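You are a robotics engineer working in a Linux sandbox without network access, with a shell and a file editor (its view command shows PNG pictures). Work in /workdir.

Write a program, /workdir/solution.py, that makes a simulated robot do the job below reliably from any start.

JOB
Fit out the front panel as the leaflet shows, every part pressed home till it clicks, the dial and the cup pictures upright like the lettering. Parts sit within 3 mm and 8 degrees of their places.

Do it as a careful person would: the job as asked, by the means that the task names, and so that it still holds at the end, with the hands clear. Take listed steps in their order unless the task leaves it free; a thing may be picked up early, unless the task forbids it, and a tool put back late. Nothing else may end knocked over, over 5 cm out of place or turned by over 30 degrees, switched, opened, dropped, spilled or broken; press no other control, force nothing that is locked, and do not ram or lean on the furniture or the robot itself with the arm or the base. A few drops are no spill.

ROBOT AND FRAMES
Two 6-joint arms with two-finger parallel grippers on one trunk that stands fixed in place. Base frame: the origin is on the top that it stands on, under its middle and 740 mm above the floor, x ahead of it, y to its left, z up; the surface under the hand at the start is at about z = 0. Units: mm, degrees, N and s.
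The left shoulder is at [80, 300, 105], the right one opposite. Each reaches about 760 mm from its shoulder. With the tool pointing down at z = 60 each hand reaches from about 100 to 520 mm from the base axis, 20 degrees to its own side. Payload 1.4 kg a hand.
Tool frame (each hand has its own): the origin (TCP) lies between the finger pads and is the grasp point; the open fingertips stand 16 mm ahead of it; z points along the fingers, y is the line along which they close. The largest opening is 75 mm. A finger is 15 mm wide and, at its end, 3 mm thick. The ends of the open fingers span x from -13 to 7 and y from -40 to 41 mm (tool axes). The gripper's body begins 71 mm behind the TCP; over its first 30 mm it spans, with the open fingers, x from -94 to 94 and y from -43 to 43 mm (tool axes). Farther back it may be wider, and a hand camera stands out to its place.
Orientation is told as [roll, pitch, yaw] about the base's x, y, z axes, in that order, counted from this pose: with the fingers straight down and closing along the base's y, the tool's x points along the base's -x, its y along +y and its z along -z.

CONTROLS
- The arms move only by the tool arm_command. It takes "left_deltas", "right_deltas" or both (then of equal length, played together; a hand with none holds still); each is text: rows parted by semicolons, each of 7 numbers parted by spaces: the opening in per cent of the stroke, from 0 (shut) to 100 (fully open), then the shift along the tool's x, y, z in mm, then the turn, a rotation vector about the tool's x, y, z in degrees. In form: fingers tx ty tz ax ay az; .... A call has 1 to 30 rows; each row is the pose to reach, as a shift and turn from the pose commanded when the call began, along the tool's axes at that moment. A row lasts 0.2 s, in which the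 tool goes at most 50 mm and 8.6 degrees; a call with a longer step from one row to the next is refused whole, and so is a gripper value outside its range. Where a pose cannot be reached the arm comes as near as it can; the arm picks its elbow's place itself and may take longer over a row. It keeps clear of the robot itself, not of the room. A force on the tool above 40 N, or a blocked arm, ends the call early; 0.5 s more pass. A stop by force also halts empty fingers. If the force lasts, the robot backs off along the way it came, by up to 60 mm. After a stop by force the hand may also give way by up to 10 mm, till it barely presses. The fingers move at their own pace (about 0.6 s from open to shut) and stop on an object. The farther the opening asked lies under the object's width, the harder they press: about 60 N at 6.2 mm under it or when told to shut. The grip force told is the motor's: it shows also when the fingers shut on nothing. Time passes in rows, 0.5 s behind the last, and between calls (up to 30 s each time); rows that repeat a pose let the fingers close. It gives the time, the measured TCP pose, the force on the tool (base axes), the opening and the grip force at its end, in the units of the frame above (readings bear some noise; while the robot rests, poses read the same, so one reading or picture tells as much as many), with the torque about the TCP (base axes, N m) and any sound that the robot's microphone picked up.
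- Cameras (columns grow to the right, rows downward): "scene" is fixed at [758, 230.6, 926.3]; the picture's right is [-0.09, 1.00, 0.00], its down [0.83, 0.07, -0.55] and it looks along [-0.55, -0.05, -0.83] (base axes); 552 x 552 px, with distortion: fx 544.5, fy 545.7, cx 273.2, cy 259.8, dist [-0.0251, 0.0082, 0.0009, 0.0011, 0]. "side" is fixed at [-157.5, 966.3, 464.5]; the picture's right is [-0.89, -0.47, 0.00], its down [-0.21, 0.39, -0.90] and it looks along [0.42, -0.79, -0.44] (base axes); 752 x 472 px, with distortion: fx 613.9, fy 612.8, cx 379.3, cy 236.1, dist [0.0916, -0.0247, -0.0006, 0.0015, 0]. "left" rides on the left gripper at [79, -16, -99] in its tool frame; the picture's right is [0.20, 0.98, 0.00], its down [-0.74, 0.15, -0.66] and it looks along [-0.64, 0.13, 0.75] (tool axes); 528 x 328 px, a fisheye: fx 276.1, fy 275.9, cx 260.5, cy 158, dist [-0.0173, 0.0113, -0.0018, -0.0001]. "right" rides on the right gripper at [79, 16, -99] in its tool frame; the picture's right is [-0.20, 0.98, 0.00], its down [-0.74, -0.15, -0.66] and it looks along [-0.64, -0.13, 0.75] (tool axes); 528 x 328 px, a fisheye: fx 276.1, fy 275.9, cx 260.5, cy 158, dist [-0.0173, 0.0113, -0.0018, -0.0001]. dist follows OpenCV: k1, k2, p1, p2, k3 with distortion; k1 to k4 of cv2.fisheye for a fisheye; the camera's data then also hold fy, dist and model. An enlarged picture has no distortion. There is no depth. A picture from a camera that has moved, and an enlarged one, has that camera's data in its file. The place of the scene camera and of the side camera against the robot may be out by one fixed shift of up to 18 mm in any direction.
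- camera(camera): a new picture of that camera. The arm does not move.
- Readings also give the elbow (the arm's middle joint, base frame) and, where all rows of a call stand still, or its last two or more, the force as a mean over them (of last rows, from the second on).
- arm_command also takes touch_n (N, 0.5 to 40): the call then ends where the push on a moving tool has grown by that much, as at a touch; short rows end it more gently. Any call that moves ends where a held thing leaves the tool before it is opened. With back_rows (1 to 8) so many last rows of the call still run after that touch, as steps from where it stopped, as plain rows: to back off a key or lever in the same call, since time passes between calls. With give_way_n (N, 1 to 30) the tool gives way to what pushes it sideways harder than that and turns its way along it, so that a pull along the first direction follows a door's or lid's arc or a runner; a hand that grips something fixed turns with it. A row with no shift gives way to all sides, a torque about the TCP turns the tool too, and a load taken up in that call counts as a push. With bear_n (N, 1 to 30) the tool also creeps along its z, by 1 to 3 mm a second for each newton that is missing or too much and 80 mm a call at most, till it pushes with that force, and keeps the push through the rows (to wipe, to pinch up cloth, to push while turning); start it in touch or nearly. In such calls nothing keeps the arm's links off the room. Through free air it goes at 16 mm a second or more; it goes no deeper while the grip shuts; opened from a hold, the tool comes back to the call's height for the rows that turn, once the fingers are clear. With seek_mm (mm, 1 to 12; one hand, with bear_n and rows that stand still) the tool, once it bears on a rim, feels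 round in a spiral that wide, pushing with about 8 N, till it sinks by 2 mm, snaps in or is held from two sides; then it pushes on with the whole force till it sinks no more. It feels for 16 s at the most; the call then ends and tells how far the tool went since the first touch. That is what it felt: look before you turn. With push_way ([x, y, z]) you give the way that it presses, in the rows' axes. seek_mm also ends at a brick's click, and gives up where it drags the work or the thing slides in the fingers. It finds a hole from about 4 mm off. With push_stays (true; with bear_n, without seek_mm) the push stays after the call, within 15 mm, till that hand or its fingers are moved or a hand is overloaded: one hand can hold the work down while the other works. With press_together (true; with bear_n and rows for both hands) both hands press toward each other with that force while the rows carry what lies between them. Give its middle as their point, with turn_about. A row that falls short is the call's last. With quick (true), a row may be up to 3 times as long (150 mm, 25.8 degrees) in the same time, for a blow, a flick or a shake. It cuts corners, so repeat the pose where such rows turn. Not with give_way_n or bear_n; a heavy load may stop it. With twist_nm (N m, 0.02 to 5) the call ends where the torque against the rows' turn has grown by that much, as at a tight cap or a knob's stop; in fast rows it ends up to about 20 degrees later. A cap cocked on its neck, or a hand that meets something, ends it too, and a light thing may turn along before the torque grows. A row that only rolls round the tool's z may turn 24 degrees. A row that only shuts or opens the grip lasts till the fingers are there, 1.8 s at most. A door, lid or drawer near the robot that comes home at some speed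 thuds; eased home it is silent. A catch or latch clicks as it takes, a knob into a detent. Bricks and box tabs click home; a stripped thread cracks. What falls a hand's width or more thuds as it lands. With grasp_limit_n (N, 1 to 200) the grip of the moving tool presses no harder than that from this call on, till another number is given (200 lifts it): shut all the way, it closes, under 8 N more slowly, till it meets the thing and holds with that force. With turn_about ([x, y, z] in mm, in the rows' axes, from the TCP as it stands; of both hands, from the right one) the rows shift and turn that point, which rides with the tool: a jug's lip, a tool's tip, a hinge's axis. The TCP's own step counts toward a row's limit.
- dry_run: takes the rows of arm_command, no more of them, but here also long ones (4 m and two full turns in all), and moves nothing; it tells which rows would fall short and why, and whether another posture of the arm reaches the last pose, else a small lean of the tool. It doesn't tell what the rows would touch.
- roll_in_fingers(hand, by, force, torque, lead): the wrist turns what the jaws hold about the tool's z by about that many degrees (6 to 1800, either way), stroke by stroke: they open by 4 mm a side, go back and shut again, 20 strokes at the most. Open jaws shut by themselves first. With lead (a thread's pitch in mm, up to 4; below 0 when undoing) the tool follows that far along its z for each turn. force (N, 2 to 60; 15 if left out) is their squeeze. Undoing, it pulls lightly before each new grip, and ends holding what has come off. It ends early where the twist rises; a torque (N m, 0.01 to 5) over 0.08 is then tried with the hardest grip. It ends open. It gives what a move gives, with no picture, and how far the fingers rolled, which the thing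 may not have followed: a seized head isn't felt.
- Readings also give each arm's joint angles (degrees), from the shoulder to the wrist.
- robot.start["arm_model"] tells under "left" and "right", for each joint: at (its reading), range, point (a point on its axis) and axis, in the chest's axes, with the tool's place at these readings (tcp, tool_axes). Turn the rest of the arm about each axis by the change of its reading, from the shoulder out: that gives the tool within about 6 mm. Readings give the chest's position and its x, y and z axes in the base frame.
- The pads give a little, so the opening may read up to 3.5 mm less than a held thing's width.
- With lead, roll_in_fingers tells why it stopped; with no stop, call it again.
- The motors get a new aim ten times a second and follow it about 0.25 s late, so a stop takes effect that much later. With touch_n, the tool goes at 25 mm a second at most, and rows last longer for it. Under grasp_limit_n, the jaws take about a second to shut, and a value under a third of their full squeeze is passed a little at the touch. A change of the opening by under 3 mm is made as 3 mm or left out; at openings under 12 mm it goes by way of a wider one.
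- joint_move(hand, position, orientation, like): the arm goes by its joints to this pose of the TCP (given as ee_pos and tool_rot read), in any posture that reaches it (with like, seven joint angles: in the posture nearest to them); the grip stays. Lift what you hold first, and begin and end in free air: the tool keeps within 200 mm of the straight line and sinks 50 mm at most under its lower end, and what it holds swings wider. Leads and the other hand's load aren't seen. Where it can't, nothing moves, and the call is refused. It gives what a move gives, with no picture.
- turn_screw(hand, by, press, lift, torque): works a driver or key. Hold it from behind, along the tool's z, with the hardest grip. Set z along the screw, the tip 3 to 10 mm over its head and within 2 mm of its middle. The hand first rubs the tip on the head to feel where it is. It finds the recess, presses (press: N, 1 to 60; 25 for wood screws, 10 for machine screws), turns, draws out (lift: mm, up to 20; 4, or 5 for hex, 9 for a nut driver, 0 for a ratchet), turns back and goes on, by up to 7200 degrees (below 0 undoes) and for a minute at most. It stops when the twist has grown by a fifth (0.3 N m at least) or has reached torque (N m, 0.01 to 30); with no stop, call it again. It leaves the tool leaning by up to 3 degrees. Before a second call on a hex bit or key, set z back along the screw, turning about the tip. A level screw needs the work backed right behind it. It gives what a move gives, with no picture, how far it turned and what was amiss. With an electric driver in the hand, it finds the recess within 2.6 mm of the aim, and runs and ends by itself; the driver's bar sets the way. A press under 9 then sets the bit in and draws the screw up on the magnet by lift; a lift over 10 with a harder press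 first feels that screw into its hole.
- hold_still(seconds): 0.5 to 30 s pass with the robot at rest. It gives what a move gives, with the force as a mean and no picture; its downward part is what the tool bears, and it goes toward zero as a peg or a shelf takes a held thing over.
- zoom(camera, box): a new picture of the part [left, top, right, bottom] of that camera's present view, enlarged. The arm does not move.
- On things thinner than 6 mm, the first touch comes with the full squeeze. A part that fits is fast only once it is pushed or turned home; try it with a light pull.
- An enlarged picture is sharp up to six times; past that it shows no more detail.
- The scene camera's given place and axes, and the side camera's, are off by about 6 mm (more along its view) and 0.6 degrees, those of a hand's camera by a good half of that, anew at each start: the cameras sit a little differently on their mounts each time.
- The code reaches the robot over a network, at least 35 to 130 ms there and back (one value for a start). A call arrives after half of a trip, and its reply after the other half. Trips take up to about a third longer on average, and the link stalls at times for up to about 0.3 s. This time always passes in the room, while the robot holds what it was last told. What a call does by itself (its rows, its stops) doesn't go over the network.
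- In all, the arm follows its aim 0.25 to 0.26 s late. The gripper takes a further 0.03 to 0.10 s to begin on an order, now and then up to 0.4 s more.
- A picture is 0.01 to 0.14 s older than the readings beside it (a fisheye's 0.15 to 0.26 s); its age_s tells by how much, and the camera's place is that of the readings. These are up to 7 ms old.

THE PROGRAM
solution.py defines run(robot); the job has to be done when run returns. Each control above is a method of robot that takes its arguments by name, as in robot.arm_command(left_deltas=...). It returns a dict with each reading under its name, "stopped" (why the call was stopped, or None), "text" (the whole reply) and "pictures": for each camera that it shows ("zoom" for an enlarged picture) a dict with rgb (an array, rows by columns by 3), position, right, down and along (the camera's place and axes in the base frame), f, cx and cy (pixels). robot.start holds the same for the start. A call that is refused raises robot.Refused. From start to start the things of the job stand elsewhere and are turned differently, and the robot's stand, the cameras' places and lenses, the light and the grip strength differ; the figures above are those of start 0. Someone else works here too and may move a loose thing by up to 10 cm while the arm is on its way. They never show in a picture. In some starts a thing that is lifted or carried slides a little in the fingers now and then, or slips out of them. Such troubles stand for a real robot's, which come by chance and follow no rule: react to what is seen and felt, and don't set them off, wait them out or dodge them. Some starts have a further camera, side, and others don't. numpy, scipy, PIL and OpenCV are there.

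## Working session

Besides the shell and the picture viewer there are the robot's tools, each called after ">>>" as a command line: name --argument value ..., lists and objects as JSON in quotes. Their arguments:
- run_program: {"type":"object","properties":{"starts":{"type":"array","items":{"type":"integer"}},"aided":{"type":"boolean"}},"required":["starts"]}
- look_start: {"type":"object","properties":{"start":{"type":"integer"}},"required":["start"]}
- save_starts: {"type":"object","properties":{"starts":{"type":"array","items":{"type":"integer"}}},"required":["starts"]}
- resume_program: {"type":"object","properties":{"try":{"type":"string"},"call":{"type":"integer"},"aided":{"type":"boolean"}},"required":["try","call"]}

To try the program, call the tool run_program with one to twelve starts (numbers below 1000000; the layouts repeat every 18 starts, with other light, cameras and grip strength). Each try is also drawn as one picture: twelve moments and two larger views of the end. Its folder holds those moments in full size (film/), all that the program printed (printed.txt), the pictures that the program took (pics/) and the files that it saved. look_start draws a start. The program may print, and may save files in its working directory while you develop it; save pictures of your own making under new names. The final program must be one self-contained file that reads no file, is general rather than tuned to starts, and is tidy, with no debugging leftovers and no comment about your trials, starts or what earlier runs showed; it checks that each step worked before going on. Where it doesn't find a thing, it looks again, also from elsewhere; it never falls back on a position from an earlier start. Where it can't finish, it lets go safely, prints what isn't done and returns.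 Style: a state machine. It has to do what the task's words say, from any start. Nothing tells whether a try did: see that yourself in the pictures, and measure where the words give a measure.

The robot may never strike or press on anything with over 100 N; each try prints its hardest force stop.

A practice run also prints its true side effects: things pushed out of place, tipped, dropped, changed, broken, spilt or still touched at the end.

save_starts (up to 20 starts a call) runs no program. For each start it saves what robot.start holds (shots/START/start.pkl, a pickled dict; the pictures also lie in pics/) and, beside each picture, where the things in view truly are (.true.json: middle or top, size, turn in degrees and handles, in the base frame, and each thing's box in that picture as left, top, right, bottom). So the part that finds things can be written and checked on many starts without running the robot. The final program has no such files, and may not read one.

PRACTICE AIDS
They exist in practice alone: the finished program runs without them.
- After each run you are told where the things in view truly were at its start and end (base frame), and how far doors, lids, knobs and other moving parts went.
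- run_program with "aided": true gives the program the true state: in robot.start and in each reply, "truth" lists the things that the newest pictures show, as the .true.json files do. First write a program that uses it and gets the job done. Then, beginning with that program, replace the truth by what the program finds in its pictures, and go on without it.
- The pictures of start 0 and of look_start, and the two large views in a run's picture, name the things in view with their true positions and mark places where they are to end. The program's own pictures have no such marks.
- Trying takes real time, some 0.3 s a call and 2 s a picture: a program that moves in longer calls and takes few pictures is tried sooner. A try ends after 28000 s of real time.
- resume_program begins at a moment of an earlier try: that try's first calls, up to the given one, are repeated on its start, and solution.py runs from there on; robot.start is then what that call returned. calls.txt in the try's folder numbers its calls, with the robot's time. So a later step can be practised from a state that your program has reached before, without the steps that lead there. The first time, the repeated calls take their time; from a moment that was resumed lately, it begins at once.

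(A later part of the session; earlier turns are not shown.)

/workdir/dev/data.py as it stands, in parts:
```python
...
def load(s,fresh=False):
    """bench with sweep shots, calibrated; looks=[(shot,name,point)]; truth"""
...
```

```bash
cd /workdir && cat src/h_parts.py src/j_plan.py
```

```text
# --------------------------------------------------------------------------- what each part is and how it may be held
def tipped(degrees, toward=0.0):
    """The direction that lies this far from a part's z, toward that bearing."""
    return rot((0, 0, toward)) @ rot((0, degrees, 0)) @ EZ


class Part:
    """A part to be fitted.

    seat: its pose on the panel when it is home. entry: its height above the seat when its foot meets the rim.
    loose: the greatest such height at which it may be let go. spins: turns about its z that leave it as it was.
    rests: its directions that point up when it lies flat; leans: those when it lies on the edge of something.
    pinches: bearing, width and height of the lines along which the fingers may close; they reach depth farther.
    Those at another height than the first are for tight places.
    top: where it is pressed. cues: the kinds of spot that may be this part. least: the quality from which a sighting counts,
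    least_blank: that for one without its picture. end_on: the angle from its z within which its head hides the rest of it.
    """
    spins, depth, drop_tilt, weight = [0], 5.0, 15.0, 0.0
    pictured, round, tries, least, least_blank, end_on = False, False, 10, 0.3, 0.3, 0

    def __init__(self, name, shape, cues, seat):
        self.name, self.shape, self.cues, self.seat = name, shape, cues, shift(*seat)
        self.pose, self.handled, self.home = None, False, False
        grips = [(turn(0, 0, bearing - 90) @ shift(0, 0, z) @ pose(TOOL_DOWN) @ turn(0, tilt, 0) @ shift(-2, 0, self.depth - 16), width, z)
                 for bearing, width, z in self.pinches for tilt in range(-180, 180, 4)]
        self.grips, self.widths, heights = (np.array(x, float) for x in zip(*grips))
        self.awkward = 7.0 * (heights != heights[0])
        self.turns = np.array([turn(0, 0, a) for a in self.spins])

    def resting(self, up, yaw, point):
        """Its pose with this direction of it pointing up and its lowest corner at the height of the point."""
        R = rot((0, 0, yaw)) @ align(up, EZ)
        return pose(R, point - EZ * (self.shape.verts @ R[2]).min())

    def misfit(self, T, seat):
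        """How far T lies beside and above the seat in mm, and by how many degrees it is tilted and turned."""
        D = inv(seat) @ T
        yaw = rotvec(align(D[:3, 2], EZ) @ D[:3, :3])[2]
        turned = 0.0 if len(self.spins) > 2 else min(abs(wrap(yaw - a)) for a in self.spins)
        return math.hypot(D[0, 3], D[1, 3]), D[2, 3], between(D[:3, 2], EZ), turned

    def seated(self, T, seat):
        """Its pose on the seat that is nearest to T."""
        if len(self.spins) > 2:
            return pose(align(T[:3, 2], seat[:3, 2]) @ T[:3, :3], seat[:3, 3])
        return min(seat @ self.turns, key=lambda home: apart(home, T)[1])

    def fit(self, shot, T, prior, reaches, screens):
        return Fit([shot], self.shape, T, prior, reaches, 1.0, screens)

    def nearest_rest(self, R):
        """The orientation nearest to R in which it lies flat."""
        ups = [rot((0, 0, spin)) @ up for up in self.rests for spin in (range(0, 360, 3) if self.round else self.spins)]
        return align(R @ max(ups, key=lambda up: R[2] @ up), EZ) @ R

    def turned_by(self, A, B):
        """The least angle between two poses of it, as they look."""
        if self.round:
            return between(A[:3, 2], B[:3, 2])
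        return min(angle(A[:3, :3].T @ B[:3, :3] @ spin[:3, :3]) for spin in self.turns)


class Cap(Part):
    pinches = [(0, 22, 0), (90, 20, 0), (180, 22, 0), (270, 20, 0)]
    rests, leans = [EZ, EX, -EX, EY, -EY, -EZ], [tipped(30, a) for a in range(0, 360, 45)]
    entry, loose, depth, top, pictured, tries = 6.7, 3.5, -1.0, 8.5, True, 24

    def __init__(self, colour, x):
        self.spins, self.least_blank = [0, 180] if colour == "red" else [0], 0.52 if colour == "white" else 0.3
        super().__init__(colour + " cap", cap_shape(colour), ["white", "dark"] if colour == "white" else [colour], (x, 0, 8.8))


class Gauge(Part):
    pinches = [(a, 54, 12.5) for a in range(0, 360, 15)]
    rests, leans = [EZ, -EZ] + [tipped(80, a) for a in range(0, 360, 90)], [tipped(20)]
    entry, loose, top, weight, pictured, round, tries, least = 22.1, 12.0, 16.9, 4.0, True, True, 4, 0.5

    def __init__(self):
        super().__init__("gauge", gauge_shape(), ["white", "dark", "black"], (-125, 0, -4.6))

    def fit(self, shot, T, prior, reaches, screens):
        fit = super().fit(shot, T, prior, reaches, screens)
        if not fit.count or between(-fit.T[:3, 3], fit.T[:3, 2]) > 72:
            return fit
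        fit.support *= 0.6
        return max([fit] + [DialFit(shot, start, prior, screens) for start in (T, fit.T)], key=lambda f: f.merit)


class Lens(Part):
    pinches, spins = [(90, 17.5, 9.5), (90, 12, -6)], list(range(0, 360, 15))
    rests, leans = [tipped(81)], [tipped(62), tipped(102), EZ]
    entry, loose, top, drop_tilt, round, end_on = 20.0, 11.0, 17.0, 5.0, True, 24

    def __init__(self, colour, tone, y):
        super().__init__(colour + " lens", lens_shape(tone), [colour, "black"], (100, y, -3))


class Rocker(Part):
    pinches, spins = [(0, 27, 5.5), (90, 35, 5.5), (90, 28, 15), (90, 29, -8)], [0, 180]
    rests, leans = [EZ, tipped(82), tipped(82, 90), -EZ], [tipped(58), tipped(58, 90), tipped(105)]
    entry, loose, top, end_on = 20.0, 11.0, 14.0, 15

    def __init__(self):
        super().__init__("rocker", rocker_shape(), ["red", "black"], (141.8, 0, -3.5))


class Knob(Part):
    pinches, spins = [(90, 42, 0)], list(range(0, 360, 15))
    rests, leans = [EZ, EX, -EZ], [tipped(20)]
    entry, loose, depth, top, round = 14.0, 6.0, 6.0, 14.0, True

    def __init__(self, name, x):
        super().__init__(name, knob_shape(), ["brown"], (x, 0, 20))


def parts_in_order():
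    """The parts in the order of the leaflet's steps."""
    return ([Cap(colour, x) for colour, x in zip(CAP_PICTURES, SOCKET_X)]
            + [Gauge(), Lens("orange", "orange", -22), Lens("green", "lime", 22), Rocker()]
            + [Knob(name, x) for name, x in zip(("steam knob", "water knob"), SHAFT_X)])
# --------------------------------------------------------------------------- planning
LIFT = 35.0
PICK_SPARE, SEAT_SPARE = 14.0, 6.0
REGRIP_COST = 14.0


def shortfall(value, enough, scale):
    return (np.maximum(0.0, enough - value) / scale) ** 2


def tilt_of(T):
    return np.degrees(np.arccos(np.clip(-T[..., 2, 2], -1, 1)))


def alike(hands, other):
    return np.einsum("...ij,ij", hands[..., :3, :3], other[:3, :3]) > 2.93


def joint_room(arm, T):
    q = arm.real.ik(T)
    return q, arm.kin.slack(q - arm.errors[:6])


def strain(arm, terrain, T, widths, spare, rise=0.0, lift=LIFT):
    """The cost of having the hand at each pose, or rise mm over it, with the lift above it; and how far it could sink from there."""
    shape = T.shape[:-2]
    T, widths = T.reshape(-1, 4, 4), np.broadcast_to(widths, shape).ravel()
    cost, gap = np.full(len(T), np.inf), np.zeros(len(T))
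    k = np.nonzero((T[:, 2, 2] < -0.45) & (np.abs(T[:, 2, 1]) < 0.55))[0]
    (q, room), (above, room_above) = joint_room(arm, T[k]), joint_room(arm, raised(T[k], lift))
    room = np.minimum(room, room_above + 1)
    k, q, above, room = (x[room > 3] for x in (k, q, above, room))
    if len(k):
        wide = np.minimum(OPEN, widths[k] + spare)
        tips, walls, body = hand_gaps(arm, terrain, q, widths[k], wide)
        own = np.minimum(body_gap(arm, q, wide), body_gap(arm, above, wide))
        fair = (shortfall(room, 14, 4) + shortfall(body + rise, 16, 5) + 4 * (walls + rise < 0) + shortfall(tips + rise, 3, 2)
                + shortfall(own, 22, 4) + (tilt_of(T[k]) / 25) ** 2 + (T[k, 2, 1] / 0.17) ** 2)
        cost[k], gap[k] = np.where((tips + rise > 0.3) & (body + rise > 2) & (own > 0), fair, np.inf), np.minimum(tips, body - 3)
    return cost.reshape(shape), gap.reshape(shape)


class Planner:
    """Chooses grips, and where a part is put down between two grips, so that it ends on its seat at the least cost.

    tried: the arms and poses of the hand with which it has been at its seat before; each such try makes the like cost more.
    KNACKS are ways to take a part in a tight place, each with its cost: the hand rolled, held higher, or opened less.
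    """
    KNACKS = sorted(((roll / 8) ** 2 + rise ** 2 / 2 + (PICK_SPARE - spare) * 0.8, roll, rise, spare)
                    for roll in (0, -15, 15, -30, 30) for rise in (0, 2, 4) for spare in (PICK_SPARE, 7))

    def __init__(self, part, seat, terrains, spots, tried):
        self.part, self.seat, self.terrains, self.spots, self.tried = part, seat, terrains, spots, tried
        self.onward = {arm: self.seat_costs(arm, part.grips, part.widths)[0].min(0) for arm in terrains}
        self.stops = self.stop_values = None

    def seat_costs(self, arm, grips, widths):
        """By the part's spin and by grip: the cost of seating it, and the height over the seat at which it is let go."""
        T = (self.seat @ self.part.turns)[:, None] @ grips
        cost, gap = strain(arm, self.terrains[arm], T, widths, SEAT_SPARE, self.part.loose, self.part.entry + 22)
        eye = (T @ arm.mount)[..., :3, 3] - self.seat[:3, 3]
        cost += shortfall(eye[..., 2], 85, 35) + 60 * self.part.pictured * (eye[..., 2] < 0.47 * np.linalg.norm(eye, axis=-1))
        cost += sum(4 * alike(T, hand) for other, hand in self.tried if other is arm)
        return cost + 2.0 * (gap < 1) + 0.5 * (tilt_of(T) / 25) ** 2, np.clip(1.5 - gap, 0, self.part.loose)

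    def pick_costs(self, arm, poses):
        """By pose, spin and grip: the cost of taking the part up."""
        T = (poses[:, None] @ self.part.turns)[:, :, None] @ self.part.grips
        return strain(arm, self.terrains[arm], T, self.part.widths, PICK_SPARE)[0] + self.part.awkward

    def put_costs(self, arm, grips, widths):
        """By stop, spin and grip: the cost of putting the part down, and the hand's pose. It may be let go a little tilted."""
        rests = (self.stops[:, None] @ self.part.turns)[:, :, None]
        T = rests @ grips
        pitch = np.degrees(np.arctan2(T[..., 2, 0], -T[..., 2, 2]))
        eased = np.round(np.sign(pitch) * np.clip(np.abs(pitch) - 34, 0, self.part.drop_tilt) / 5) * 5
        for a in np.unique(eased[eased != 0]):
            T[eased == a] = T[eased == a] @ shift(2, 0, 14) @ turn(0, -a, 0) @ shift(-2, 0, -14)
            T[eased == a, 2, 3] += self.part.shape.radius * 0.01 * abs(a)
        return strain(arm, self.terrains[arm], T, widths, PICK_SPARE)[0] + 0.3 * np.abs(eased), T

    def allow_regrips(self):
        """Adds the ways that lead by the free spots of the bench; tells whether these are new."""
        if self.stops is not None or not len(self.spots):
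            return False
        part = self.part
        self.stops = np.array([part.resting(up, yaw, spot) for spot in self.spots for up in part.rests
                               for yaw in range(0, 360, 360 if len(part.pinches) * len(part.spins) > 12 and abs(up[2]) > 0.99 and not part.pictured else 30)])
        picks = {arm: self.pick_costs(arm, self.stops).min(1) for arm in self.terrains}
        puts = {arm: self.put_costs(arm, part.grips, part.widths)[0].min(1) for arm in self.terrains}
        for _ in range(4):
            self.stop_values = REGRIP_COST + np.min([(picks[arm] + self.onward[arm]).min(1) for arm in self.terrains], 0)
            for arm in self.terrains:
                self.onward[arm] = np.minimum(self.onward[arm], (puts[arm] + self.stop_values[:, None]).min(0))
        return True

    def pick(self, T, shunned=(), hand=None):
        """The arm, the hand's pose and its opening for taking the part up from pose T; None if there is no way.

        Poses like the shunned ones cost more, and those like the given pose of the hand less.
        """
        best = self._pick(T, self.KNACKS[:1], shunned, hand)
        if best[0] > 10:
            best = self._pick(T, self.KNACKS, shunned, hand)
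        if best[0] > REGRIP_COST + 6 and self.allow_regrips():
            best = self._pick(T, self.KNACKS, shunned, hand)
        return best[1]

    def _pick(self, T, knacks, shunned, hand):
        best, plain = (np.inf, None), (T @ self.part.turns)[:, None] @ self.part.grips
        for extra, roll, rise, spare in knacks:
            if extra >= best[0]:
                break
            hands, widths = raised(plain @ turn(0, 0, roll), rise), self.part.widths + abs(roll) / 6
            for arm, terrain in self.terrains.items():
                cost = strain(arm, terrain, hands, widths, spare)[0] + self.onward[arm] + self.part.awkward + extra
                cost += sum(12 * alike(hands, failed) for other, failed in shunned if other is arm) - (0 if hand is None else 3 * alike(hands, hand))
                s, g = np.unravel_index(cost.argmin(), cost.shape)
                best = min(best, (cost[s, g], (arm, hands[s, g], min(OPEN, widths[g] + spare))), key=lambda x: x[0])
        return best

    def carry(self, arm, grip, width, may_seat=True):
        """For a part that is held: ("seat", the hand's pose, the height of letting go), ("stop", the hand's pose, 0) or None."""
        cost, release = (x[:, 0] for x in self.seat_costs(arm, grip[None], width))
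        cost, s = cost + (0 if may_seat else np.inf), cost.argmin()
        if cost[s] > REGRIP_COST + 8:
            self.allow_regrips()
        if self.stops is not None:
            put, hands = self.put_costs(arm, grip[None], width)
            total = put[..., 0] + np.minimum(self.stop_values, 500)[:, None] + np.linalg.norm(self.stops[:, :3, 3] - arm.tool()[:3, 3], axis=1)[:, None] / 300
            k = np.unravel_index(total.argmin(), total.shape)
            if total[k] < cost[s]:
                return "stop", hands[k][0], 0.0
        return ("seat", self.seat @ self.part.turns[s] @ grip, float(release[s])) if np.isfinite(cost[s]) else None


PRESS_POSES = np.array([pose(rot((0, 0, yaw)) @ TOOL_DOWN @ rot((lean, tilt, 0))) @ shift(*-FINGERTIP)
                        for yaw in range(0, 360, 10) for tilt in range(-36, 37, 6) for lean in (-15, 0, 15)])


def pressing_pose(arm, terrain, point):
    """The cost and the pose of the best way to press on a point with the shut fingers."""
    T = shift(*point) @ PRESS_POSES
    cost = strain(arm, terrain, T, 0.0, 2.0)[0] + (tilt_of(T) / 12) ** 2 + np.linalg.norm(T[:, :3, :3] - arm.tool()[:3, :3], axis=(1, 2)) / 2
    return float(cost.min()), T[cost.argmin()]


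VIEW_POSES = np.array([pose(rot((0, 0, yaw)) @ TOOL_DOWN @ rot((0, tilt, 0))) @ shift(-5, 0, -back)
                       for yaw in range(0, 360, 15) for tilt in range(-45, 31, 15) for back in (65, 100, 150, 220)])


def viewpoint(arm, terrain, point, facing=None, used=()):
    """The cost and the pose of the best view of a point, toward a face of it if given, and away from the eyes already used."""
    T = shift(*point) @ VIEW_POSES
    q, room = joint_room(arm, T)
    T, q, room = T[room > 4], q[room > 4], room[room > 4]
    if not len(T):
        return np.inf, None
    tips, _, body = hand_gaps(arm, terrain, q, OPEN, OPEN)
    clear = np.minimum.reduce([tips, body, body_gap(arm, q, OPEN)])
    sight = (T @ arm.mount)[:, :3, 3] - point
    far = np.linalg.norm(sight, axis=1)
    way = sight / far[:, None]
    line = point + way[:, None] * np.arange(30, 150, 8.0)[:, None]
    cost = (shortfall(room, 10, 4) + shortfall(clear, 40, 8) + ((far - 180) / 50) ** 2 + np.abs(q - arm.q).max(1) / 90
            + 20 * (line[..., 2] < terrain.height(line, 5)).any(1) + 1e4 * (clear < 15))
    cost += shortfall(way[:, 2], 0.85, 0.12) if facing is None else shortfall(way @ facing, 0.75, 0.1) + shortfall(way[:, 2], 0.6, 0.1)
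    for eye in used:
        cost += shortfall(np.linalg.norm(way - unit(eye - point), axis=1), 0.6, 0.15)
    return float(cost.min()), T[cost.argmin()]


def tucked(azimuth, roll=0.0):
    return np.array([azimuth, -14.0, 92.0, 92.0, 0.0, roll])


def route(arm, terrain, goal, load=None):
    """Angles to pass on the way to the goal angles, well clear of everything; None if there is no such way.
    load: the middle, in the tool's frame, of a part that is held."""
    def lifted(q, dz):
        up = arm.angles_for(raised(arm.tool(q), dz))
        return [up] if dz and arm.kin.slack(up) > 1 else []

    def cost(way):
        corners = [arm.q] + way + [goal]
        q = np.vstack([np.linspace(a, b, 2 + int((np.abs(b - a) / [2, 2, 2, 4, 4, 6]).max())) for a, b in zip(corners, corners[1:])]) + bent
        T, wide = arm.real.fk(q), max(arm.width, arm.opening)
        _, walls, body = hand_gaps(arm, terrain, q, arm.width, wide)
        gaps = [walls, body, body_gap(arm, q, wide), terrain.ball_gap(apply_each(T, (0, 0, 5)), 10) + 5]
        gap = np.min(gaps + ([] if load is None else [terrain.ball_gap(apply_each(T, load), 20)]), 0)
        travel = np.concatenate([[0], np.cumsum(np.linalg.norm(np.diff(T[:, :3, 3], axis=0), axis=1))])

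        def wanted(clearance, enough):
            return np.minimum(enough, np.minimum(clearance[0] + 0.3 * travel, clearance[-1] + 0.3 * (travel[-1] - travel)))
        if (gap < np.minimum(wanted(gap, 22) - 12, 6)).any():
            return np.inf
        return len(q) / 10 + travel[-1] / 150 + shortfall(gap, wanted(gap, 22), 3).max() + shortfall(T[:, 2, 3], wanted(T[:, 2, 3], 80), 12).max()
    middle = (arm.q + goal) / 2
    bent = arm.true_angles(middle) - middle
    ways = [lifted(arm.q, a) + lifted(goal, b) for a, b in ((0, 0), (30, 0), (0, 30), (30, 30), (60, 30), (30, 60), (70, 70))]
    ways += [lifted(arm.q, a) + via + lifted(goal, a) for a in (0, 35) for via in (
        [tucked(middle[0], middle[5])], [tucked(arm.q[0], arm.q[5]), tucked(goal[0], goal[5])], [tucked(arm.q[0], goal[5]), tucked(goal[0], goal[5])],
        [tucked(arm.q[0], arm.q[5]), tucked(goal[0], arm.q[5]), tucked(goal[0], goal[5])])]
    best, chance = min(((cost(way), way) for way in ways), key=lambda x: x[0]), np.random.default_rng(0)
    for k in range(400):
        if best[0] < 25 + k / 4:
            break
        vias = [arm.q + (goal - arm.q) * share * chance.uniform(0.5, 1.3, 6) + chance.normal([0, -12, 0, 0, 0, 0], [20, 10, 18, 18, 15, 15])
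                for share in ((0.5,), (0.15, 0.85))[k % 2]]
        if all(arm.kin.slack(via) > 3 for via in vias):
            way = lifted(arm.q, chance.choice([0, 25])) + vias + lifted(goal, chance.choice([0, 25]))
            best = min(best, (cost(way), way), key=lambda x: x[0])
    return best[1] + [goal] if np.isfinite(best[0]) else None
```

```bash
cd /workdir && cat > dev/pops.py <<'E'
import pickle,glob,sys,collections
c=collections.Counter()
for f in sorted(glob.glob('runs/02*_start*/log.pkl')+glob.glob('runs/01[789]*_start*/log.pkl')):
    try: L=pickle.load(open(f,'rb'))['log']
    except Exception as e: print(f,e); continue
    for i,(n,kw,r) in enumerate(L):
        for l in r.get('text','').splitlines():
            if 'heard' in l:
                c[l.strip()[:70]]+=1
                if 'pop' in l: print(f,i+1,n,l[:200])
            if 'leant' in l: print('LEANT',f,i+1,l[:200])
for k,v in c.most_common(): print(v,k)
E
python3 dev/pops.py; W=220 dev/lg 022_start26 . 310 330;  W=220 dev/lg 022_start26 . 385 410
```

```text
LEANT runs/022_start25/log.pkl 215 the right forearm leant on something, up to 30 N
LEANT runs/022_start25/log.pkl 216 the right forearm leant on something, up to 5 N
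LEANT runs/022_start25/log.pkl 218 the right forearm leant on something, up to 23 N
runs/022_start26/log.pkl 322 arm_command heard: pop
runs/022_start26/log.pkl 403 arm_command heard: pop
204 heard: snap
2 heard: pop
310 measure p0.84/232 s0.85 a0.79 q0.51 sh0.9 foot [3.3 -0.4 11.2] rot [0.7 -0.1 -0.3] at [2.4 -0.1 16.5] cal [0.2 0.5 -0.4] v81
312 settle [0.3 0. 0.4 0. -0.7 0.1]
313 measure p0.85/223 s0.83 a0.79 q0.50 sh0.9 foot [1.8 -0.5 11.1] rot [0.7 -0.3 0.3] at [2.3 -0.1 16.5] cal [0.3 -0.1 -0.1] v82
315 settle [0.3 -0.1 0.2 -0.3 -0.5 0. ]
316 measure p0.83/233 s0.82 a0.79 q0.49 sh0.9 foot [2.4 -0.3 11.6] rot [0.5 -0.3 -0.1] at [2.3 -0.1 16.5] cal [0.1 -0.1 -0.2] v83
316 == insert red cap right t 590.70
316 height 11.58
317 height 5.11
318 rub
318 height 0.87
318 height 0.87
319 height 1.30
320 press 9 F [1.9 -0.1 15. ] enc [0.8 -0. 0.5] clicks 3 w 19.00
321 ## heard: snap
321 press 15 F [2. 1.3 18.3] enc [0.5 -0.8 -1.4] clicks 4 w 19.00 heard: snap
322 ## heard: pop
326 == check red cap right t 612.00
327 measure p0.78/286 cal [-0.2 -0.3 -0.4] v84
327 seated s0.89 a0.94 q0.66 sh0.9 [0.3 1.4 1.6 0.4] [0.1 0.3 1.4] clicks 1 v85
327 == next_part red cap right t 612.00
327 == approach gauge right t 612.00
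327 pick right tilt 0.76 y -0.00 [229.9 -579. 44.1] open 68.00
330 again [227.9 -579.1 19.5] moved [0.3 -0.1 -1.1 -0.4 -1.1 -0.2] v86
330 pick right tilt 0.56 y -0.01 [229.7 -579. 43. ] open 68.00
330 == grasp gauge right t 617.90
385 hold True s0.62 a0.74 q0.24 sh0.9 w 16.10 off [0.4 0. 0. 0. -0. 0. ] at [-4.1 0. 19.1] v98
385 == carry orange lens right t 710.20
385 plan seat tilt 36.44 [188.7 -332.2 48.8] rel 1.96
386 == align orange lens right t 715.90
387 measure p0.93/197 s0.85 a0.91 q0.41 sh0.9 foot [2.6 -0.8 40.5] rot [0.4 0.6 0. ] at [-4.1 0. 19. ] cal [-0.1 -0.7 0.3] v99
391 settle [-0.2 -0.2 -0.3 -0.7 -0.1 -0.6]
392 measure p0.94/184 s0.87 a0.91 q0.42 sh0.9 foot [-0.2 0. 25.4] rot [-0.1 0.7 -0. ] at [-4.1 0. 19.1] cal [-0.3 -1.1 0.2] v100
393 settle [-0.1 0. -0.4 -0.6 0.2 0.1]
394 measure p0.93/185 s0.88 a0.92 q0.42 sh0.9 foot [0.3 -0.2 25.4] rot [0.1 0.7 0. ] at [-4.1 0. 19.1] cal [-0.2 -1.2 0.2] v101
394 == insert orange lens right t 725.50
394 height 25.40
395 height 12.43
395 height 12.43
395 height 12.43
396 height 4.65
397 press 9 F [-0.2 -2.5 11.7] enc [0.6 -1.6 1. ] clicks 5 w 16.10
398 press 15 F [0.8 -1.9 16. ] enc [1.2 -2.5 0.4] clicks 5 w 16.10
399 press 21 F [2.7 -3.4 22. ] enc [1.3 -3.7 -0.2] clicks 5 w 16.10
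400 ## heard: snap
400 press 26 F [0.6 -3. 27.5] enc [1.4 -4.2 -0.7] clicks 6 w 16.10 heard: snap
403 ## heard: pop
405 == check orange lens right t 743.50
406 measure p0.96/184 cal [-0.1 -0.7 0.5] v102
406 seated s0.95 a0.89 q0.53 sh1.0 [0.2 3.8 1. 0. ] [-0. 0.2 3.8] clicks 1 v103
406 == next_part orange lens right t 743.50
406 == approach green lens right t 743.50
406 pick right tilt 45.16 y 0.05 [316.6 -591.3 19.4] open 31.50
408 again [330.3 -585.6 8.8] moved [-0.9 -0.4 0. -0.1 0.2 0.4] v104
408 pick right tilt 44.89 y 0.05 [315.8 -591.8 19.5] open 31.50
408 == grasp green lens right t 749.70
409 settle [1. -0.2 0.5 0.1 -0.2 0.2]
```

```bash
cd /workdir && cat > dev/calls.py <<'E'
import pickle,sys
run,a,b=sys.argv[1],int(sys.argv[2]),int(sys.argv[3])
L=pickle.load(open(f'runs/{run}/log.pkl','rb'))['log']
for i in range(a,b+1):
    n,kw,r=L[i-1]
    hs=[h for h in('left','right') if h+'_deltas' in kw or kw.get('hand')==h]
    if not hs: print(i,n,kw); continue
    h=hs[0]
    if 'refused' in r: print(i,n,r); continue
    rows=kw.get(h+'_deltas','').split(';')
    print(i,n[:5],h[0],len(rows),'last[',rows[-1].strip(),']',r[h+'_ee_pos'],r[h+'_tool_rot'],'F',r[h+'_contact_force'],'w',r[h+'_grip_width'],r[h+'_joint angles'] if len(sys.argv)>4 else '',r['stopped'] or '',[l for l in r['text'].splitlines() if 'heard' in l or 'leant' in l or 'reach' in l])
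E
python3 dev/calls.py 022_start26 316 326 j; python3 dev/calls.py 022_start26 394 405 j; python3 - <<'E'
import pickle
L=pickle.load(open('/workdir/runs/022_start26/log.pkl','rb'))['log']
for i,(n,kw,r) in enumerate(L):
    if r.get('stopped'): print(i+1,n,r['stopped'])
E
```

```text
316 zoom {'camera': 'right', 'box': [92, 0, 420, 328]}
317 arm_c r 9 last[ 0.000 2.606 -0.142 9.712 -0.077 -0.001 0.007 ] [209.6, -280.9, 61.6] [3.0, -15.1, 96.5] F [0.2, -0.5, 3.1] w 19.0 [7.0, -23.7, 0.0, 136.4, 70.2, 74.9, -90.2]  []
318 arm_c r 30 last[ 0.000 1.698 6.595 6.521 -1.756 -0.026 0.476 ] [208.7, -280.4, 57.4] [3.2, -15.3, 96.5] F [1.3, -0.8, 7.9] w 19.0 [7.0, -23.5, 0.0, 137.3, 69.3, 74.7, -90.3]  []
319 arm_c r 4 last[ 0.000 -1.450 -6.643 -5.804 2.173 0.335 -0.712 ] [208.7, -280.6, 57.7] [2.6, -15.0, 96.2] F [1.1, 0.3, 2.1] w 19.0 [7.1, -24.2, 0.0, 137.6, 69.0, 75.0, -89.7]  []
320 arm_c r 6 last[ 0.000 5.578 15.467 14.473 -4.312 0.525 0.525 ] [208.4, -280.9, 56.9] [2.8, -14.9, 96.4] F [1.9, -0.1, 15.0] w 19.0 [7.2, -23.9, 0.0, 137.7, 69.0, 75.1, -90.0]  []
321 arm_c r 6 last[ 0.000 -0.417 8.002 7.557 -2.036 -0.746 1.167 ] [207.6, -280.7, 55.1] [3.1, -15.0, 96.4] F [2.0, 1.3, 18.3] w 19.0 [7.2, -23.7, 0.0, 138.0, 68.8, 75.0, -89.9]  ['heard: snap']
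322 arm_c r 4 last[ 0.000 -7.802 -23.070 -23.739 6.495 -0.440 -1.591 ] [208.9, -280.7, 57.7] [2.6, -15.1, 96.2] F [-2.5, 1.1, 2.2] w 19.0 [7.1, -24.0, 0.0, 137.5, 69.0, 74.9, -89.9]  ['heard: pop']
323 arm_c r 2 last[ 0.000 0.064 1.199 -0.378 -0.008 -0.109 0.335 ] [208.9, -280.8, 57.7] [2.6, -15.2, 96.0] F [0.2, 1.5, 1.3] w 19.0 [6.8, -24.1, 0.0, 137.6, 69.0, 74.7, -89.8]  []
324 arm_c r 3 last[ 34.667 0.000 0.000 0.000 0.000 0.000 0.000 ] [208.8, -280.6, 57.7] [2.7, -15.2, 96.1] F [-0.8, -0.8, -0.1] w 26.0 [6.9, -24.1, 0.0, 137.5, 69.0, 74.8, -89.8]  []
325 arm_c r 6 last[ 34.667 -3.350 0.534 -11.534 -0.068 -0.103 0.091 ] [209.0, -280.7, 68.2] [2.8, -15.3, 95.8] F [1.5, 1.4, -0.9] w 26.0 [6.8, -24.2, 0.0, 135.2, 71.6, 74.7, -89.7]  []
326 arm_c r 4 last[ 34.667 -5.721 0.677 -20.724 -0.020 -0.111 0.285 ] [208.9, -281.1, 90.0] [2.4, -15.3, 95.7] F [-1.6, 0.9, -1.3] w 26.0 [6.7, -25.2, 0.0, 130.7, 76.7, 74.7, -89.6]  []
394 zoom {'camera': 'right', 'box': [113, 0, 410, 298]}
395 arm_c r 10 last[ 0.000 -8.012 -0.114 10.537 -0.034 -0.004 0.023 ] [196.2, -323.0, 68.0] [-1.4, 39.0, -98.1] F [0.0, 0.4, 1.0] w 16.1 [-53.1, 1.4, 0.0, 134.9, 74.4, 64.7, 37.4]  []
396 arm_c r 5 last[ 0.000 -5.052 0.201 6.420 0.134 -0.652 -0.009 ] [195.8, -322.3, 60.2] [-1.2, 38.6, -98.0] F [-1.2, 0.2, 0.4] w 16.1 [-53.0, 2.0, 0.0, 136.1, 72.2, 64.8, 37.6]  []
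397 arm_c r 6 last[ 0.000 -24.862 -2.709 13.203 1.862 -5.275 -0.984 ] [194.8, -323.1, 56.7] [-2.2, 38.2, -98.4] F [-0.2, -2.5, 11.7] w 16.1 [-52.8, 2.5, 0.0, 136.3, 71.6, 65.5, 38.1]  []
398 arm_c r 6 last[ 0.000 -15.643 -0.456 4.505 0.234 -3.602 -1.140 ] [194.0, -323.8, 56.2] [-2.6, 38.3, -98.8] F [0.8, -1.9, 16.0] w 16.1 [-53.2, 2.8, 0.0, 136.3, 71.6, 65.8, 38.0]  []
399 arm_c r 6 last[ 0.000 -14.690 0.214 5.140 0.447 -3.642 -0.764 ] [193.0, -324.0, 55.6] [-2.9, 38.2, -98.8] F [2.7, -3.4, 22.0] w 16.1 [-53.2, 2.9, 0.0, 136.3, 71.6, 66.0, 37.9]  []
400 arm_c r 6 last[ 0.000 -12.110 0.257 4.417 0.357 -3.054 -0.546 ] [192.6, -324.2, 55.2] [-3.2, 38.3, -98.9] F [0.6, -3.0, 27.5] w 16.1 [-53.3, 3.1, 0.0, 136.2, 71.7, 66.2, 37.9]  ['heard: snap']
401 arm_c r 4 last[ 0.000 63.071 2.991 -39.699 -2.304 17.516 4.502 ] [196.5, -322.5, 58.7] [-2.2, 39.4, -99.5] F [-0.6, 3.7, 0.4] w 16.1 [-53.4, 3.0, 0.0, 136.2, 72.0, 64.5, 38.1]  []
402 arm_c r 2 last[ 0.000 -3.136 1.754 0.976 -0.627 -0.734 -0.010 ] [196.4, -322.6, 58.5] [-2.2, 39.4, -99.5] F [-0.8, 2.8, -0.2] w 16.1 [-53.4, 3.0, 0.0, 136.2, 72.0, 64.5, 38.1]  []
403 arm_c r 3 last[ 30.800 0.000 0.000 0.000 0.000 0.000 0.000 ] [196.7, -322.7, 59.4] [-2.2, 39.5, -99.6] F [-0.7, 1.2, 0.7] w 23.2 [-53.4, 3.0, 0.0, 136.1, 72.2, 64.5, 38.1]  ['heard: pop']
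404 arm_c r 6 last[ 30.800 7.791 0.188 -9.996 -0.071 0.091 0.068 ] [197.9, -323.6, 69.9] [-2.4, 39.5, -99.6] F [1.0, -1.0, -1.1] w 23.2 [-53.3, 1.9, 0.0, 134.4, 75.1, 64.5, 38.2]  []
405 arm_c r 4 last[ 30.800 13.054 0.661 -17.144 0.193 -0.005 -0.005 ] [199.8, -325.8, 91.0] [-2.1, 39.4, -99.5] F [0.8, -1.0, -1.4] w 23.2 [-53.3, -0.3, 0.0, 131.0, 80.4, 64.4, 38.2]  []
155 arm_command stopped in row 6 (left hand): the arm was blocked; the commanded pose is now the measured one
300 arm_command stopped in row 6 (right hand): the force on the tool passed its limit at 41 N (the readings are from after the stop); the commanded pose is now the measured one
```

```bash
cd /workdir && python3 dev/calls.py 022_start25 208 222 j | cut -c1-330; W=200 dev/lg 022_start25 . 195 225; cat src/m_bench.py
```

```text
208 arm_c r 6 last[ 100.000 31.351 -124.770 -11.616 10.423 0.000 28.131 ] [169.9, -527.8, 221.0] [-0.4, -20.6, -63.9] F [1.7, -1.3, 2.2] w 75.0 [-64.0, -9.5, 0.0, 90.9, 78.1, 90.4, -0.1]  []
209 zoom {'camera': 'right', 'box': [100, 0, 428, 328]}
210 arm_c r 6 last[ 100.000 31.351 -124.770 -11.616 10.423 -0.000 28.131 ] [42.9, -549.2, 218.7] [0.0, -20.0, -94.4] F [0.7, 0.9, 0.0] w 75.0 [-93.9, -9.8, 0.0, 91.5, 78.3, 90.1, 0.5]  []
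211 zoom {'camera': 'right', 'box': [100, 0, 428, 328]}
212 arm_c r 4 last[ 100.000 62.685 -21.130 29.569 1.588 9.991 5.794 ] [25.4, -498.5, 170.3] [-0.1, -10.3, -99.8] F [-1.6, -1.2, -0.1] w 75.0 [-99.7, -14.2, 0.0, 105.7, 78.2, 90.2, 0.1]  []
213 arm_c r 13 last[ 100.000 219.227 193.539 58.957 -2.043 23.757 -7.703 ] [248.3, -331.3, 71.9] [2.0, 13.2, -91.4] F [-1.1, -0.1, -1.0] w 75.0 [-31.8, -9.6, 0.0, 129.0, 65.6, 77.6, 59.4]  []
214 zoom {'camera': 'right', 'box': [100, 0, 428, 328]}
215 arm_c r 7 last[ 100.000 8.386 151.313 4.908 -0.526 0.656 -0.120 ] [348.2, -328.6, 87.9] [-2.0, 15.4, -92.4] F [-0.5, -0.3, 2.9] w 75.0 [-21.7, 12.0, 0.0, 104.0, 71.2, 76.2, 69.6] stopped in row 6 (right hand): the arm was blocked; the commanded pose is now the measured one ['the right forearm leant on something, up to 30 N']
216 arm_c r 3 last[ 100.000 7.967 -1.009 -28.905 0.000 0.000 0.000 ] [349.0, -331.9, 103.0] [0.3, 14.6, -91.7] F [0.1, 0.5, -3.4] w 75.0 [-22.2, 9.9, 0.0, 102.6, 72.4, 76.3, 69.0]  ['the right forearm leant on something, up to 5 N']
217 joint r 1 last[  ] [348.4, -331.2, 103.0] [0.0, 14.7, -91.8] F [-0.9, 0.3, -0.3] w 75.0 [-22.1, 10.0, 0.0, 102.6, 72.6, 76.3, 69.1]  []
218 arm_c r 14 last[ 100.000 -153.620 -319.122 -111.763 0.302 -24.815 8.306 ] [341.4, -341.9, 107.7] [0.7, 13.9, -91.6] F [-2.1, 0.7, -0.9] w 75.0 [-24.2, 8.7, 0.0, 102.7, 73.4, 76.9, 66.9] stopped in row 3 (right hand): the arm was blocked; the commanded pose is now the measured one ['the right forearm leant on something, up to
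219 arm_c r 3 last[ 100.000 7.207 0.356 -29.119 0.000 0.000 0.000 ] [343.6, -341.9, 129.9] [0.4, 14.0, -91.8] F [-3.6, 1.8, -2.9] w 75.0 [-24.1, 8.9, 0.0, 97.5, 78.6, 76.9, 67.3]  []
220 joint r 1 last[  ] [343.3, -341.8, 130.1] [0.4, 14.0, -91.8] F [-0.1, -0.6, -0.3] w 75.0 [-24.1, 8.9, 0.0, 97.5, 78.7, 76.9, 67.2]  []
221 arm_c r 14 last[ 100.000 -151.927 -313.765 -82.179 0.445 -24.214 8.183 ] [27.1, -501.4, 170.7] [0.0, -10.2, -100.5] F [0.5, -1.2, 1.6] w 75.0 [-99.4, -13.5, 0.0, 105.1, 78.2, 90.2, 1.1]  []
222 arm_c l 3 last[ 100.000 0.000 0.000 0.000 0.000 0.000 0.000 ] [27.1, 498.9, 169.4] [0.2, -10.1, 99.5] F [-0.2, 0.8, 0.3] w 75.0 [-99.3, -14.0, 0.0, 105.8, 78.2, 90.2, 0.2]  []
215 ## the right forearm leant on something, up to 30 N
215 !! Blocked stopped in row 6 (right hand): the arm was blocked; the commanded pose is now the measured one
215 == recover white cap t 368.20
216 ## the right forearm leant on something, up to 5 N
217 == seek white cap t 368.20
218 ## the right forearm leant on something, up to 23 N
218 !! Blocked stopped in row 3 (right hand): the arm was blocked; the commanded pose is now the measured one
218 == recover white cap t 368.20
220 == seek white cap t 368.20
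# --------------------------------------------------------------------------- what is known of the bench
class Bench:
    """Both arms, and all that their cameras have found."""
    RINGS = [((-12, 88, 99), (105, 70, 35, 0, -35, -70)), ((-10, 78, 92), (-62, -32, -2, 28, 58, 88))]

    def __init__(self, robot):
        self.arms, self.parts = [Arm(robot, hand) for hand in ("left", "right")], parts_in_order()
        self.stand = stand_shape([arm.kin.base for arm in self.arms])
        self.calibration = self.leaflet = self.ground = None
        self.shots, self.spots, self.looks, self.taken = [], [], [], []

    def seat(self, part):
        return self.calibration.panel() @ part.seat

    def clicks(self):
        return sum(arm.clicks for arm in self.arms)

    def place_of(self, part):
        return self.seat(part) if part.home else part.pose

    def fixtures(self):
        things = [(self.stand, np.eye(4))] + ([(PANEL, self.calibration.panel())] if self.calibration else [])
        return things + ([] if self.leaflet is None else [(LEAFLET, self.leaflet)])

    def known_parts(self, but=None):
        return [(part.shape, self.place_of(part)) for part in self.parts if part is not but and self.place_of(part) is not None]

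    def screens(self, shot, but=None):
        back = inv(shot.pose)
        return [(shape, back @ T, 1.5) for shape, T in self.known_parts(but)]

    def terrain(self, arm, but=None):
        """All that this arm has to keep clear of, with the other arm parked."""
        terrain = Terrain(self.ground and self.ground.heights)
        for shape, T in [(PANEL, self.calibration.panel())] + self.known_parts(but):
            terrain.add(shape, T)
        for x in SHAFT_X:
            terrain.stack(apply(self.calibration.panel(), circle(22, 0, x)), PANEL_TOP + 21)
        if self.leaflet is not None:
            for depth in range(0, 140, 3):
                terrain.stack(apply(self.leaflet, rect(430, 196 - depth, 0, 0, 96 + depth / 2)), 2 * depth + 6)
        unfound = {cue for part in self.parts if part.pose is None for cue in part.cues}
        for spot in self.spots:
            if spot.strength > (0.3 if spot.cue in unfound - {"dark", "white"} else 0.65 if spot.cue == "dark" else 9):
                terrain.stack(circle(26, 0, *spot.point[:2]), 31)
        for other in self.arms:
            if other is not arm:
                hand, joints, _ = other.kin.chain(self.parked(other))
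                terrain.stack(np.vstack([circle(190, 0, *joints[0, :2]), circle(170, 0, *joints[2, :2]), circle(220, 0, *hand[:2, 3])]), 500)
        return terrain

    def free_spots(self, but):
        """Points of bare mat for putting a part down: at three distances from each arm, and where both reach."""
        taken = self.terrain(None, but).heights[::Overhead.CELL, ::Overhead.CELL] > 0
        room = cv2.distanceTransform((self.ground.mat & ~taken).astype(np.uint8), cv2.DIST_L2, 5) * Overhead.CELL
        reach = [Overhead.distance(arm.kin.base) for arm in self.arms]
        cost = shortfall(room, 85, 22) + 1e3 * (room < 38) + Overhead.distance(self.calibration.place) / 150 + shortfall(Overhead.distance((0, 0)), 200, 30)
        cost += 1e3 * (np.indices(room.shape)[0] * Overhead.CELL + Terrain.CORNER[0] < 20)
        for point in self.taken:
            cost += 1e3 * (Overhead.distance(point) < 50)
        wishes = [((r - radius) / 25) ** 2 for r in reach for radius in (230, 310, 390)] + [shortfall(far, np.maximum(*reach), 30) for far in (340, 420)]
        spots = []
        for wish in wishes:
            i, j = np.unravel_index((cost + wish).argmin(), cost.shape)
            if cost[i, j] < 1e3 and all(np.linalg.norm(Overhead.place(i, j) - spot[:2]) > 25 for spot in spots):
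                spots.append(np.append(Overhead.place(i, j), 0.0))
        return spots

    @staticmethod
    def parked(arm):
        return tucked(100 * arm.side)

    def travel(self, arm, goal, but=None, load=None):
        """Moves an arm to these angles, clear of everything, once the other arm is out of the way."""
        for mover, q in ((other, self.parked(other)) for other in self.arms if other is not arm):
            if np.abs(mover.q - q).max() > 8:
                self._travel(mover, q, None, None)
        self._travel(arm, goal, but, load)

    def _travel(self, arm, goal, but, load):
        path = None if np.isnan(goal).any() else route(arm, self.terrain(arm, but), goal, load)
        if path is None:
            raise NoWay("no free way")
        arm.anchor()
        arm.follow(path)

    def view(self, point, facing=None, used=(), arms=None):
        """Brings a camera to where it sees a point well; returns that arm."""
        views = [(*viewpoint(arm, self.terrain(arm), point, facing, used), arm) for arm in arms or self.arms]
        cost, T, arm = min(views, key=lambda v: v[0])
        if cost > 5000:
            raise NoWay("no place to look from")
        arm.opening = OPEN
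        self.travel(arm, arm.angles_for(T))
        return arm

    def sweep(self, offset):
        """Takes pictures all round each arm, from close above its base."""
        self.shots, self.looks, self.taken = [], [], []
        for arm in self.arms:
            arm.opening = OPEN
            if self.ground:
                self.travel(arm, self.parked(arm))
            for posture, azimuths in self.RINGS:
                for azimuth in azimuths:
                    arm.follow([np.array([(azimuth + offset) * arm.side, *posture, 0.0, 0.0])])
                    self.shots.append(arm.zoom((100, 0, 428, 328)))
            arm.follow([self.parked(arm)])

    def comb(self, offset):
        """Adds steep pictures of the bench all round the panel, which show less glare than those of the sweep."""
        wanted = (Overhead.distance(self.calibration.place) < 560) & (np.min([Overhead.distance(arm.kin.base) for arm in self.arms], 0) < 680)
        wanted &= smooth(self.ground.clutter, 30) < 0.3
        for j in range(offset // Overhead.CELL % 75, Overhead.SIZE[1], 75):
            for i in range(175 + offset // Overhead.CELL % 75, Overhead.SIZE[0], 75):
                point = np.append(Overhead.place(i, j), 10.0)
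                if wanted[i, j]:
                    with contextlib.suppress(NoWay):
                        self.shots.append(self.view(point).look(point, 330))

    def find_panel(self):
        """Finds the panel in the sweep's pictures, and learns from them what it can about the arms."""
        x, y, yaw = guess_panel(self.shots, [(self.stand, np.eye(4))])[1:]

        def showing(guess):
            def share(shot):
                T = inv(shot.pose) @ guess.panel()
                return np.sum(250 / np.linalg.norm(apply(T, Matches(shot, PANEL, T, 3, 6.0, [shot.hand()]).pts), axis=1))
            return [shot for shot in sorted(self.shots, key=share, reverse=True) if share(shot) > 30]
        guesses = [Calibration(self.arms, x, y, yaw + flip, self.calibration) for flip in (0, 180)]
        self.calibration = max(guesses, key=lambda guess: sum(guess.fit(shot).merit for shot in showing(guess)[:5]))
        return sum(self.see_panel(shot) for shot in showing(self.calibration)) >= 2

    def calibrate(self, arm):
        """Looks at the near stretch of the panel from several sides."""
        points = sorted(apply(self.calibration.panel(), [(x, 0, 0) for x in (-140, -70, 0, 70, 140)]), key=lambda p: np.linalg.norm(p - arm.kin.base))
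        ways = []
        for point in (points[0], points[0], points[2], points[1]):
            self.view(point, used=[point + way for way in ways], arms=[arm])
            shot = arm.look(point, 220)
            ways.append(shot.pose[:3, 3] - point)
            self.see_panel(shot)

    def see_panel(self, shot):
        return self.calibration.update(shot, self.calibration.fit(shot, self.screens(shot)))

    def map_ground(self):
        self.leaflet = None
        self.leaflet = guess_leaflet(self.shots, self.fixtures(), self.calibration.panel())
        hidden = self.fixtures() + self.known_parts()
        self.ground = Ground(self.shots, hidden, [arm.kin.base for arm in self.arms])
        self.spots = find_spots(self.shots, hidden, self.ground, self.calibration.place)

    def sight(self, shot, part, point, reach):
        """The best sighting of a part near a point: on the bench or, once it has been handled, on the panel."""
        panel, screens = self.calibration.panel(), [shot.hand(), *self.screens(shot, part)]
        beyond = (np.abs(apply(inv(panel), point))[:2] - (220, 55)).max()
        found = []
        if beyond > -reach:
            found.append(search(shot, part, np.append(point[:2], 14), reach, screens + [(PANEL, inv(shot.pose) @ panel, 1)]))
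        if beyond < reach and part.handled:
            found.append(search(shot, part, np.append(point[:2], PANEL_TOP + 12), reach, screens, PANEL_TOP))
        return max((s for s in found if s), key=lambda s: (s.good, s.evidence), default=None)

    def sight_again(self, shot, part):
        """The pose of a part that should lie about where it was last seen; None if it doesn't.

        The flatter the view, the more the earlier sighting has to tell how far off the part is.
        """
        back, point, eye = inv(shot.pose), part.pose[:3, 3], shot.pose[:3, 3]
        screens = [shot.hand(), (PANEL, back @ self.calibration.panel(), 0.5), *self.screens(shot, part)]
        window = Window(shot, apply(back, point), part.shape.radius + 16, part.shape.radius / 15, screens)
        start = pose((back @ part.pose)[:3, :3], unit(window.slide(part.shape, back @ part.pose)[1]) * np.linalg.norm(point - eye))
        steep = unit(eye - point)[2] > 0.55
        sighting = Sighting(shot, part, start, near(start, (4, 4, 3, 4, 4, 10) if steep else (2, 2, 2, 1, 1, 3), back[:3, :3]), screens)
        if not steep:
            return sighting.pose if sighting.fair and apart(sighting.pose, part.pose)[0] < 7 else None
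        if sighting.good and apply(part.pose, part.shape.verts)[:, 2].min() < 15 and point[2] < PANEL_TOP:
            sighting = best_lying([sighting], screens)
        if sighting.quality < part.least + 0.12:
            sighting = max(sighting, self.sight(shot, part, point, 25) or sighting, key=lambda s: s.evidence)
        same = sighting.sure or part.turned_by(sighting.pose, part.pose) < 20
        return sighting.pose if sighting.good and same else None

    def sight_seated(self, shot, part, seat):
        """The best sighting of a part that stands in its seat, or has begun to."""
        back = inv(shot.pose)
        screens = [shot.hand(), (PANEL, back @ seat @ inv(part.seat), 0.3), *self.screens(shot, part)]
        home, best = part.seated(part.pose, seat), None
        for start in [raised(home, z) for z in np.arange(0, part.entry, 3.0)] + [part.pose]:
            sighting = Sighting(shot, part, back @ start, near(back @ start, (0.5, 0.5, 3, 3, 3, 6), back[:3, :3]), screens)
            best = sighting if best is None or sighting.evidence > best.evidence else best
            if best.quality > 0.7:
                break
        return best

    def bare(self, shot, point, screens):
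        """Whether a picture shows only mat around a point."""
        pts = apply(inv(shot.pose), np.vstack([circle(dia, 0, *point[:2]) for dia in (14, 28, 42, 56)]))
        pts = pts[shot.shows(pts, [shot.hand(3), *((shape, T, 3) for shape, T, _ in screens)])]
        return len(pts) < 10 or np.mean(likeness(colour_features(shot.sample(shot.pixels(pts))), "mat") < 0.15) < 0.12

    def make_sure(self, sighting):
        """The pose of a part whose picture wasn't seen, after looks from other sides; None if it isn't that part."""
        part, seen = sighting.part, [sighting]
        eyes = [sighting.shot.pose[:3, 3]]
        for _ in range(3):
            point, face = seen[-1].pose[:3, 3], seen[-1].pose[:3, 2]
            side = unit((face if abs(face[2]) < 0.7 else point - np.mean(eyes, 0)) * (1, 1, 0))
            if any(unit(eye - point) @ side > 0.45 for eye in eyes):
                side = unit((point - np.mean(eyes, 0)) * (1, 1, 0))
            shot = self.view(point, unit(side + 0.5 * EZ), eyes).look(point, 130)
            eyes.append(shot.pose[:3, 3])
            sighting = self.sight(shot, part, point, 15)
            if sighting and sighting.sure:
                return sighting.pose
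            if sighting and sighting.good:
                seen.append(sighting)
            elif len(eyes) - len(seen) > 1:
                return None
        best = max(seen, key=lambda s: s.quality)
        if best.quality < part.least_blank:
            return None
        return min((best.pose, best.pose @ turn(180, 0, 0)), key=lambda T: max(unit(eye - T[:3, 3]) @ T[:3, 2] for eye in eyes))

    def look_around(self, part, point):
        """The pose of a part that lies at a point or within a hand's width of it; None if it isn't seen there."""
        eyes = []
        for _ in range(3):
            arm = self.view(point, used=eyes)
            shot = arm.look(point, 140)
            eyes.append(shot.pose[:3, 3])
            sighting = self.sight(shot, part, point, 30)
            if not (sighting and sighting.good):
                sighting = self.sight(arm.look(point, 400), part, point, 115)
                if not sighting or sighting.quality < part.least / 2:
                    continue
                there = sighting.pose[:3, 3]
                sighting = self.sight(self.view(there).look(there, 140), part, there, 30)
            found = sighting and sighting.good and (sighting.pose if sighting.sure else self.make_sure(sighting))
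            if isinstance(found, np.ndarray):
                return found
        return None

    def visit_spots(self, part, most):
        """The pose of a part, from looks at so many of the spots that may be it; None if it is at none of them."""
        tried, doubtful = [T[:3, 3] for _, T in self.known_parts(part)], []
        for spot in (spot for spot in self.spots if spot.cue in part.cues):
            if most == 0 or any(math.hypot(*(spot.point - point)[:2]) < 27 for point in tried):
                continue
            tried.append(spot.point)
            most -= 1
            shot = next((shot for point, shot in self.looks if math.hypot(*(spot.point - point)[:2]) < 25), None)
            try:
                shot = shot or self.view(spot.point).look(spot.point, 170)
            except NoWay:
                continue
            self.looks.append((spot.point, shot))
            sighting = self.sight(shot, part, spot.point, 20 + part.shape.radius)
            if sighting and sighting.quality > part.least / 2 and (sighting.shown < 0.8 or not sighting.good) and sighting.agreement > 0.6:
                there = sighting.pose[:3, 3]
                if np.linalg.norm(there - spot.point) > 25 or sighting.shown < 0.8:
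                    sighting = self.sight(self.view(there).look(there, 140), part, there, 25)
            if sighting and sighting.good:
                doubtful.append(sighting)
                found = sighting.pose if sighting.sure else self.make_sure(doubtful.pop()) if sighting.quality > 0.48 else None
                if found is not None:
                    return found
        return next((T for T in map(self.make_sure, sorted(doubtful, key=lambda s: -s.quality)[:3]) if T is not None), None)
```

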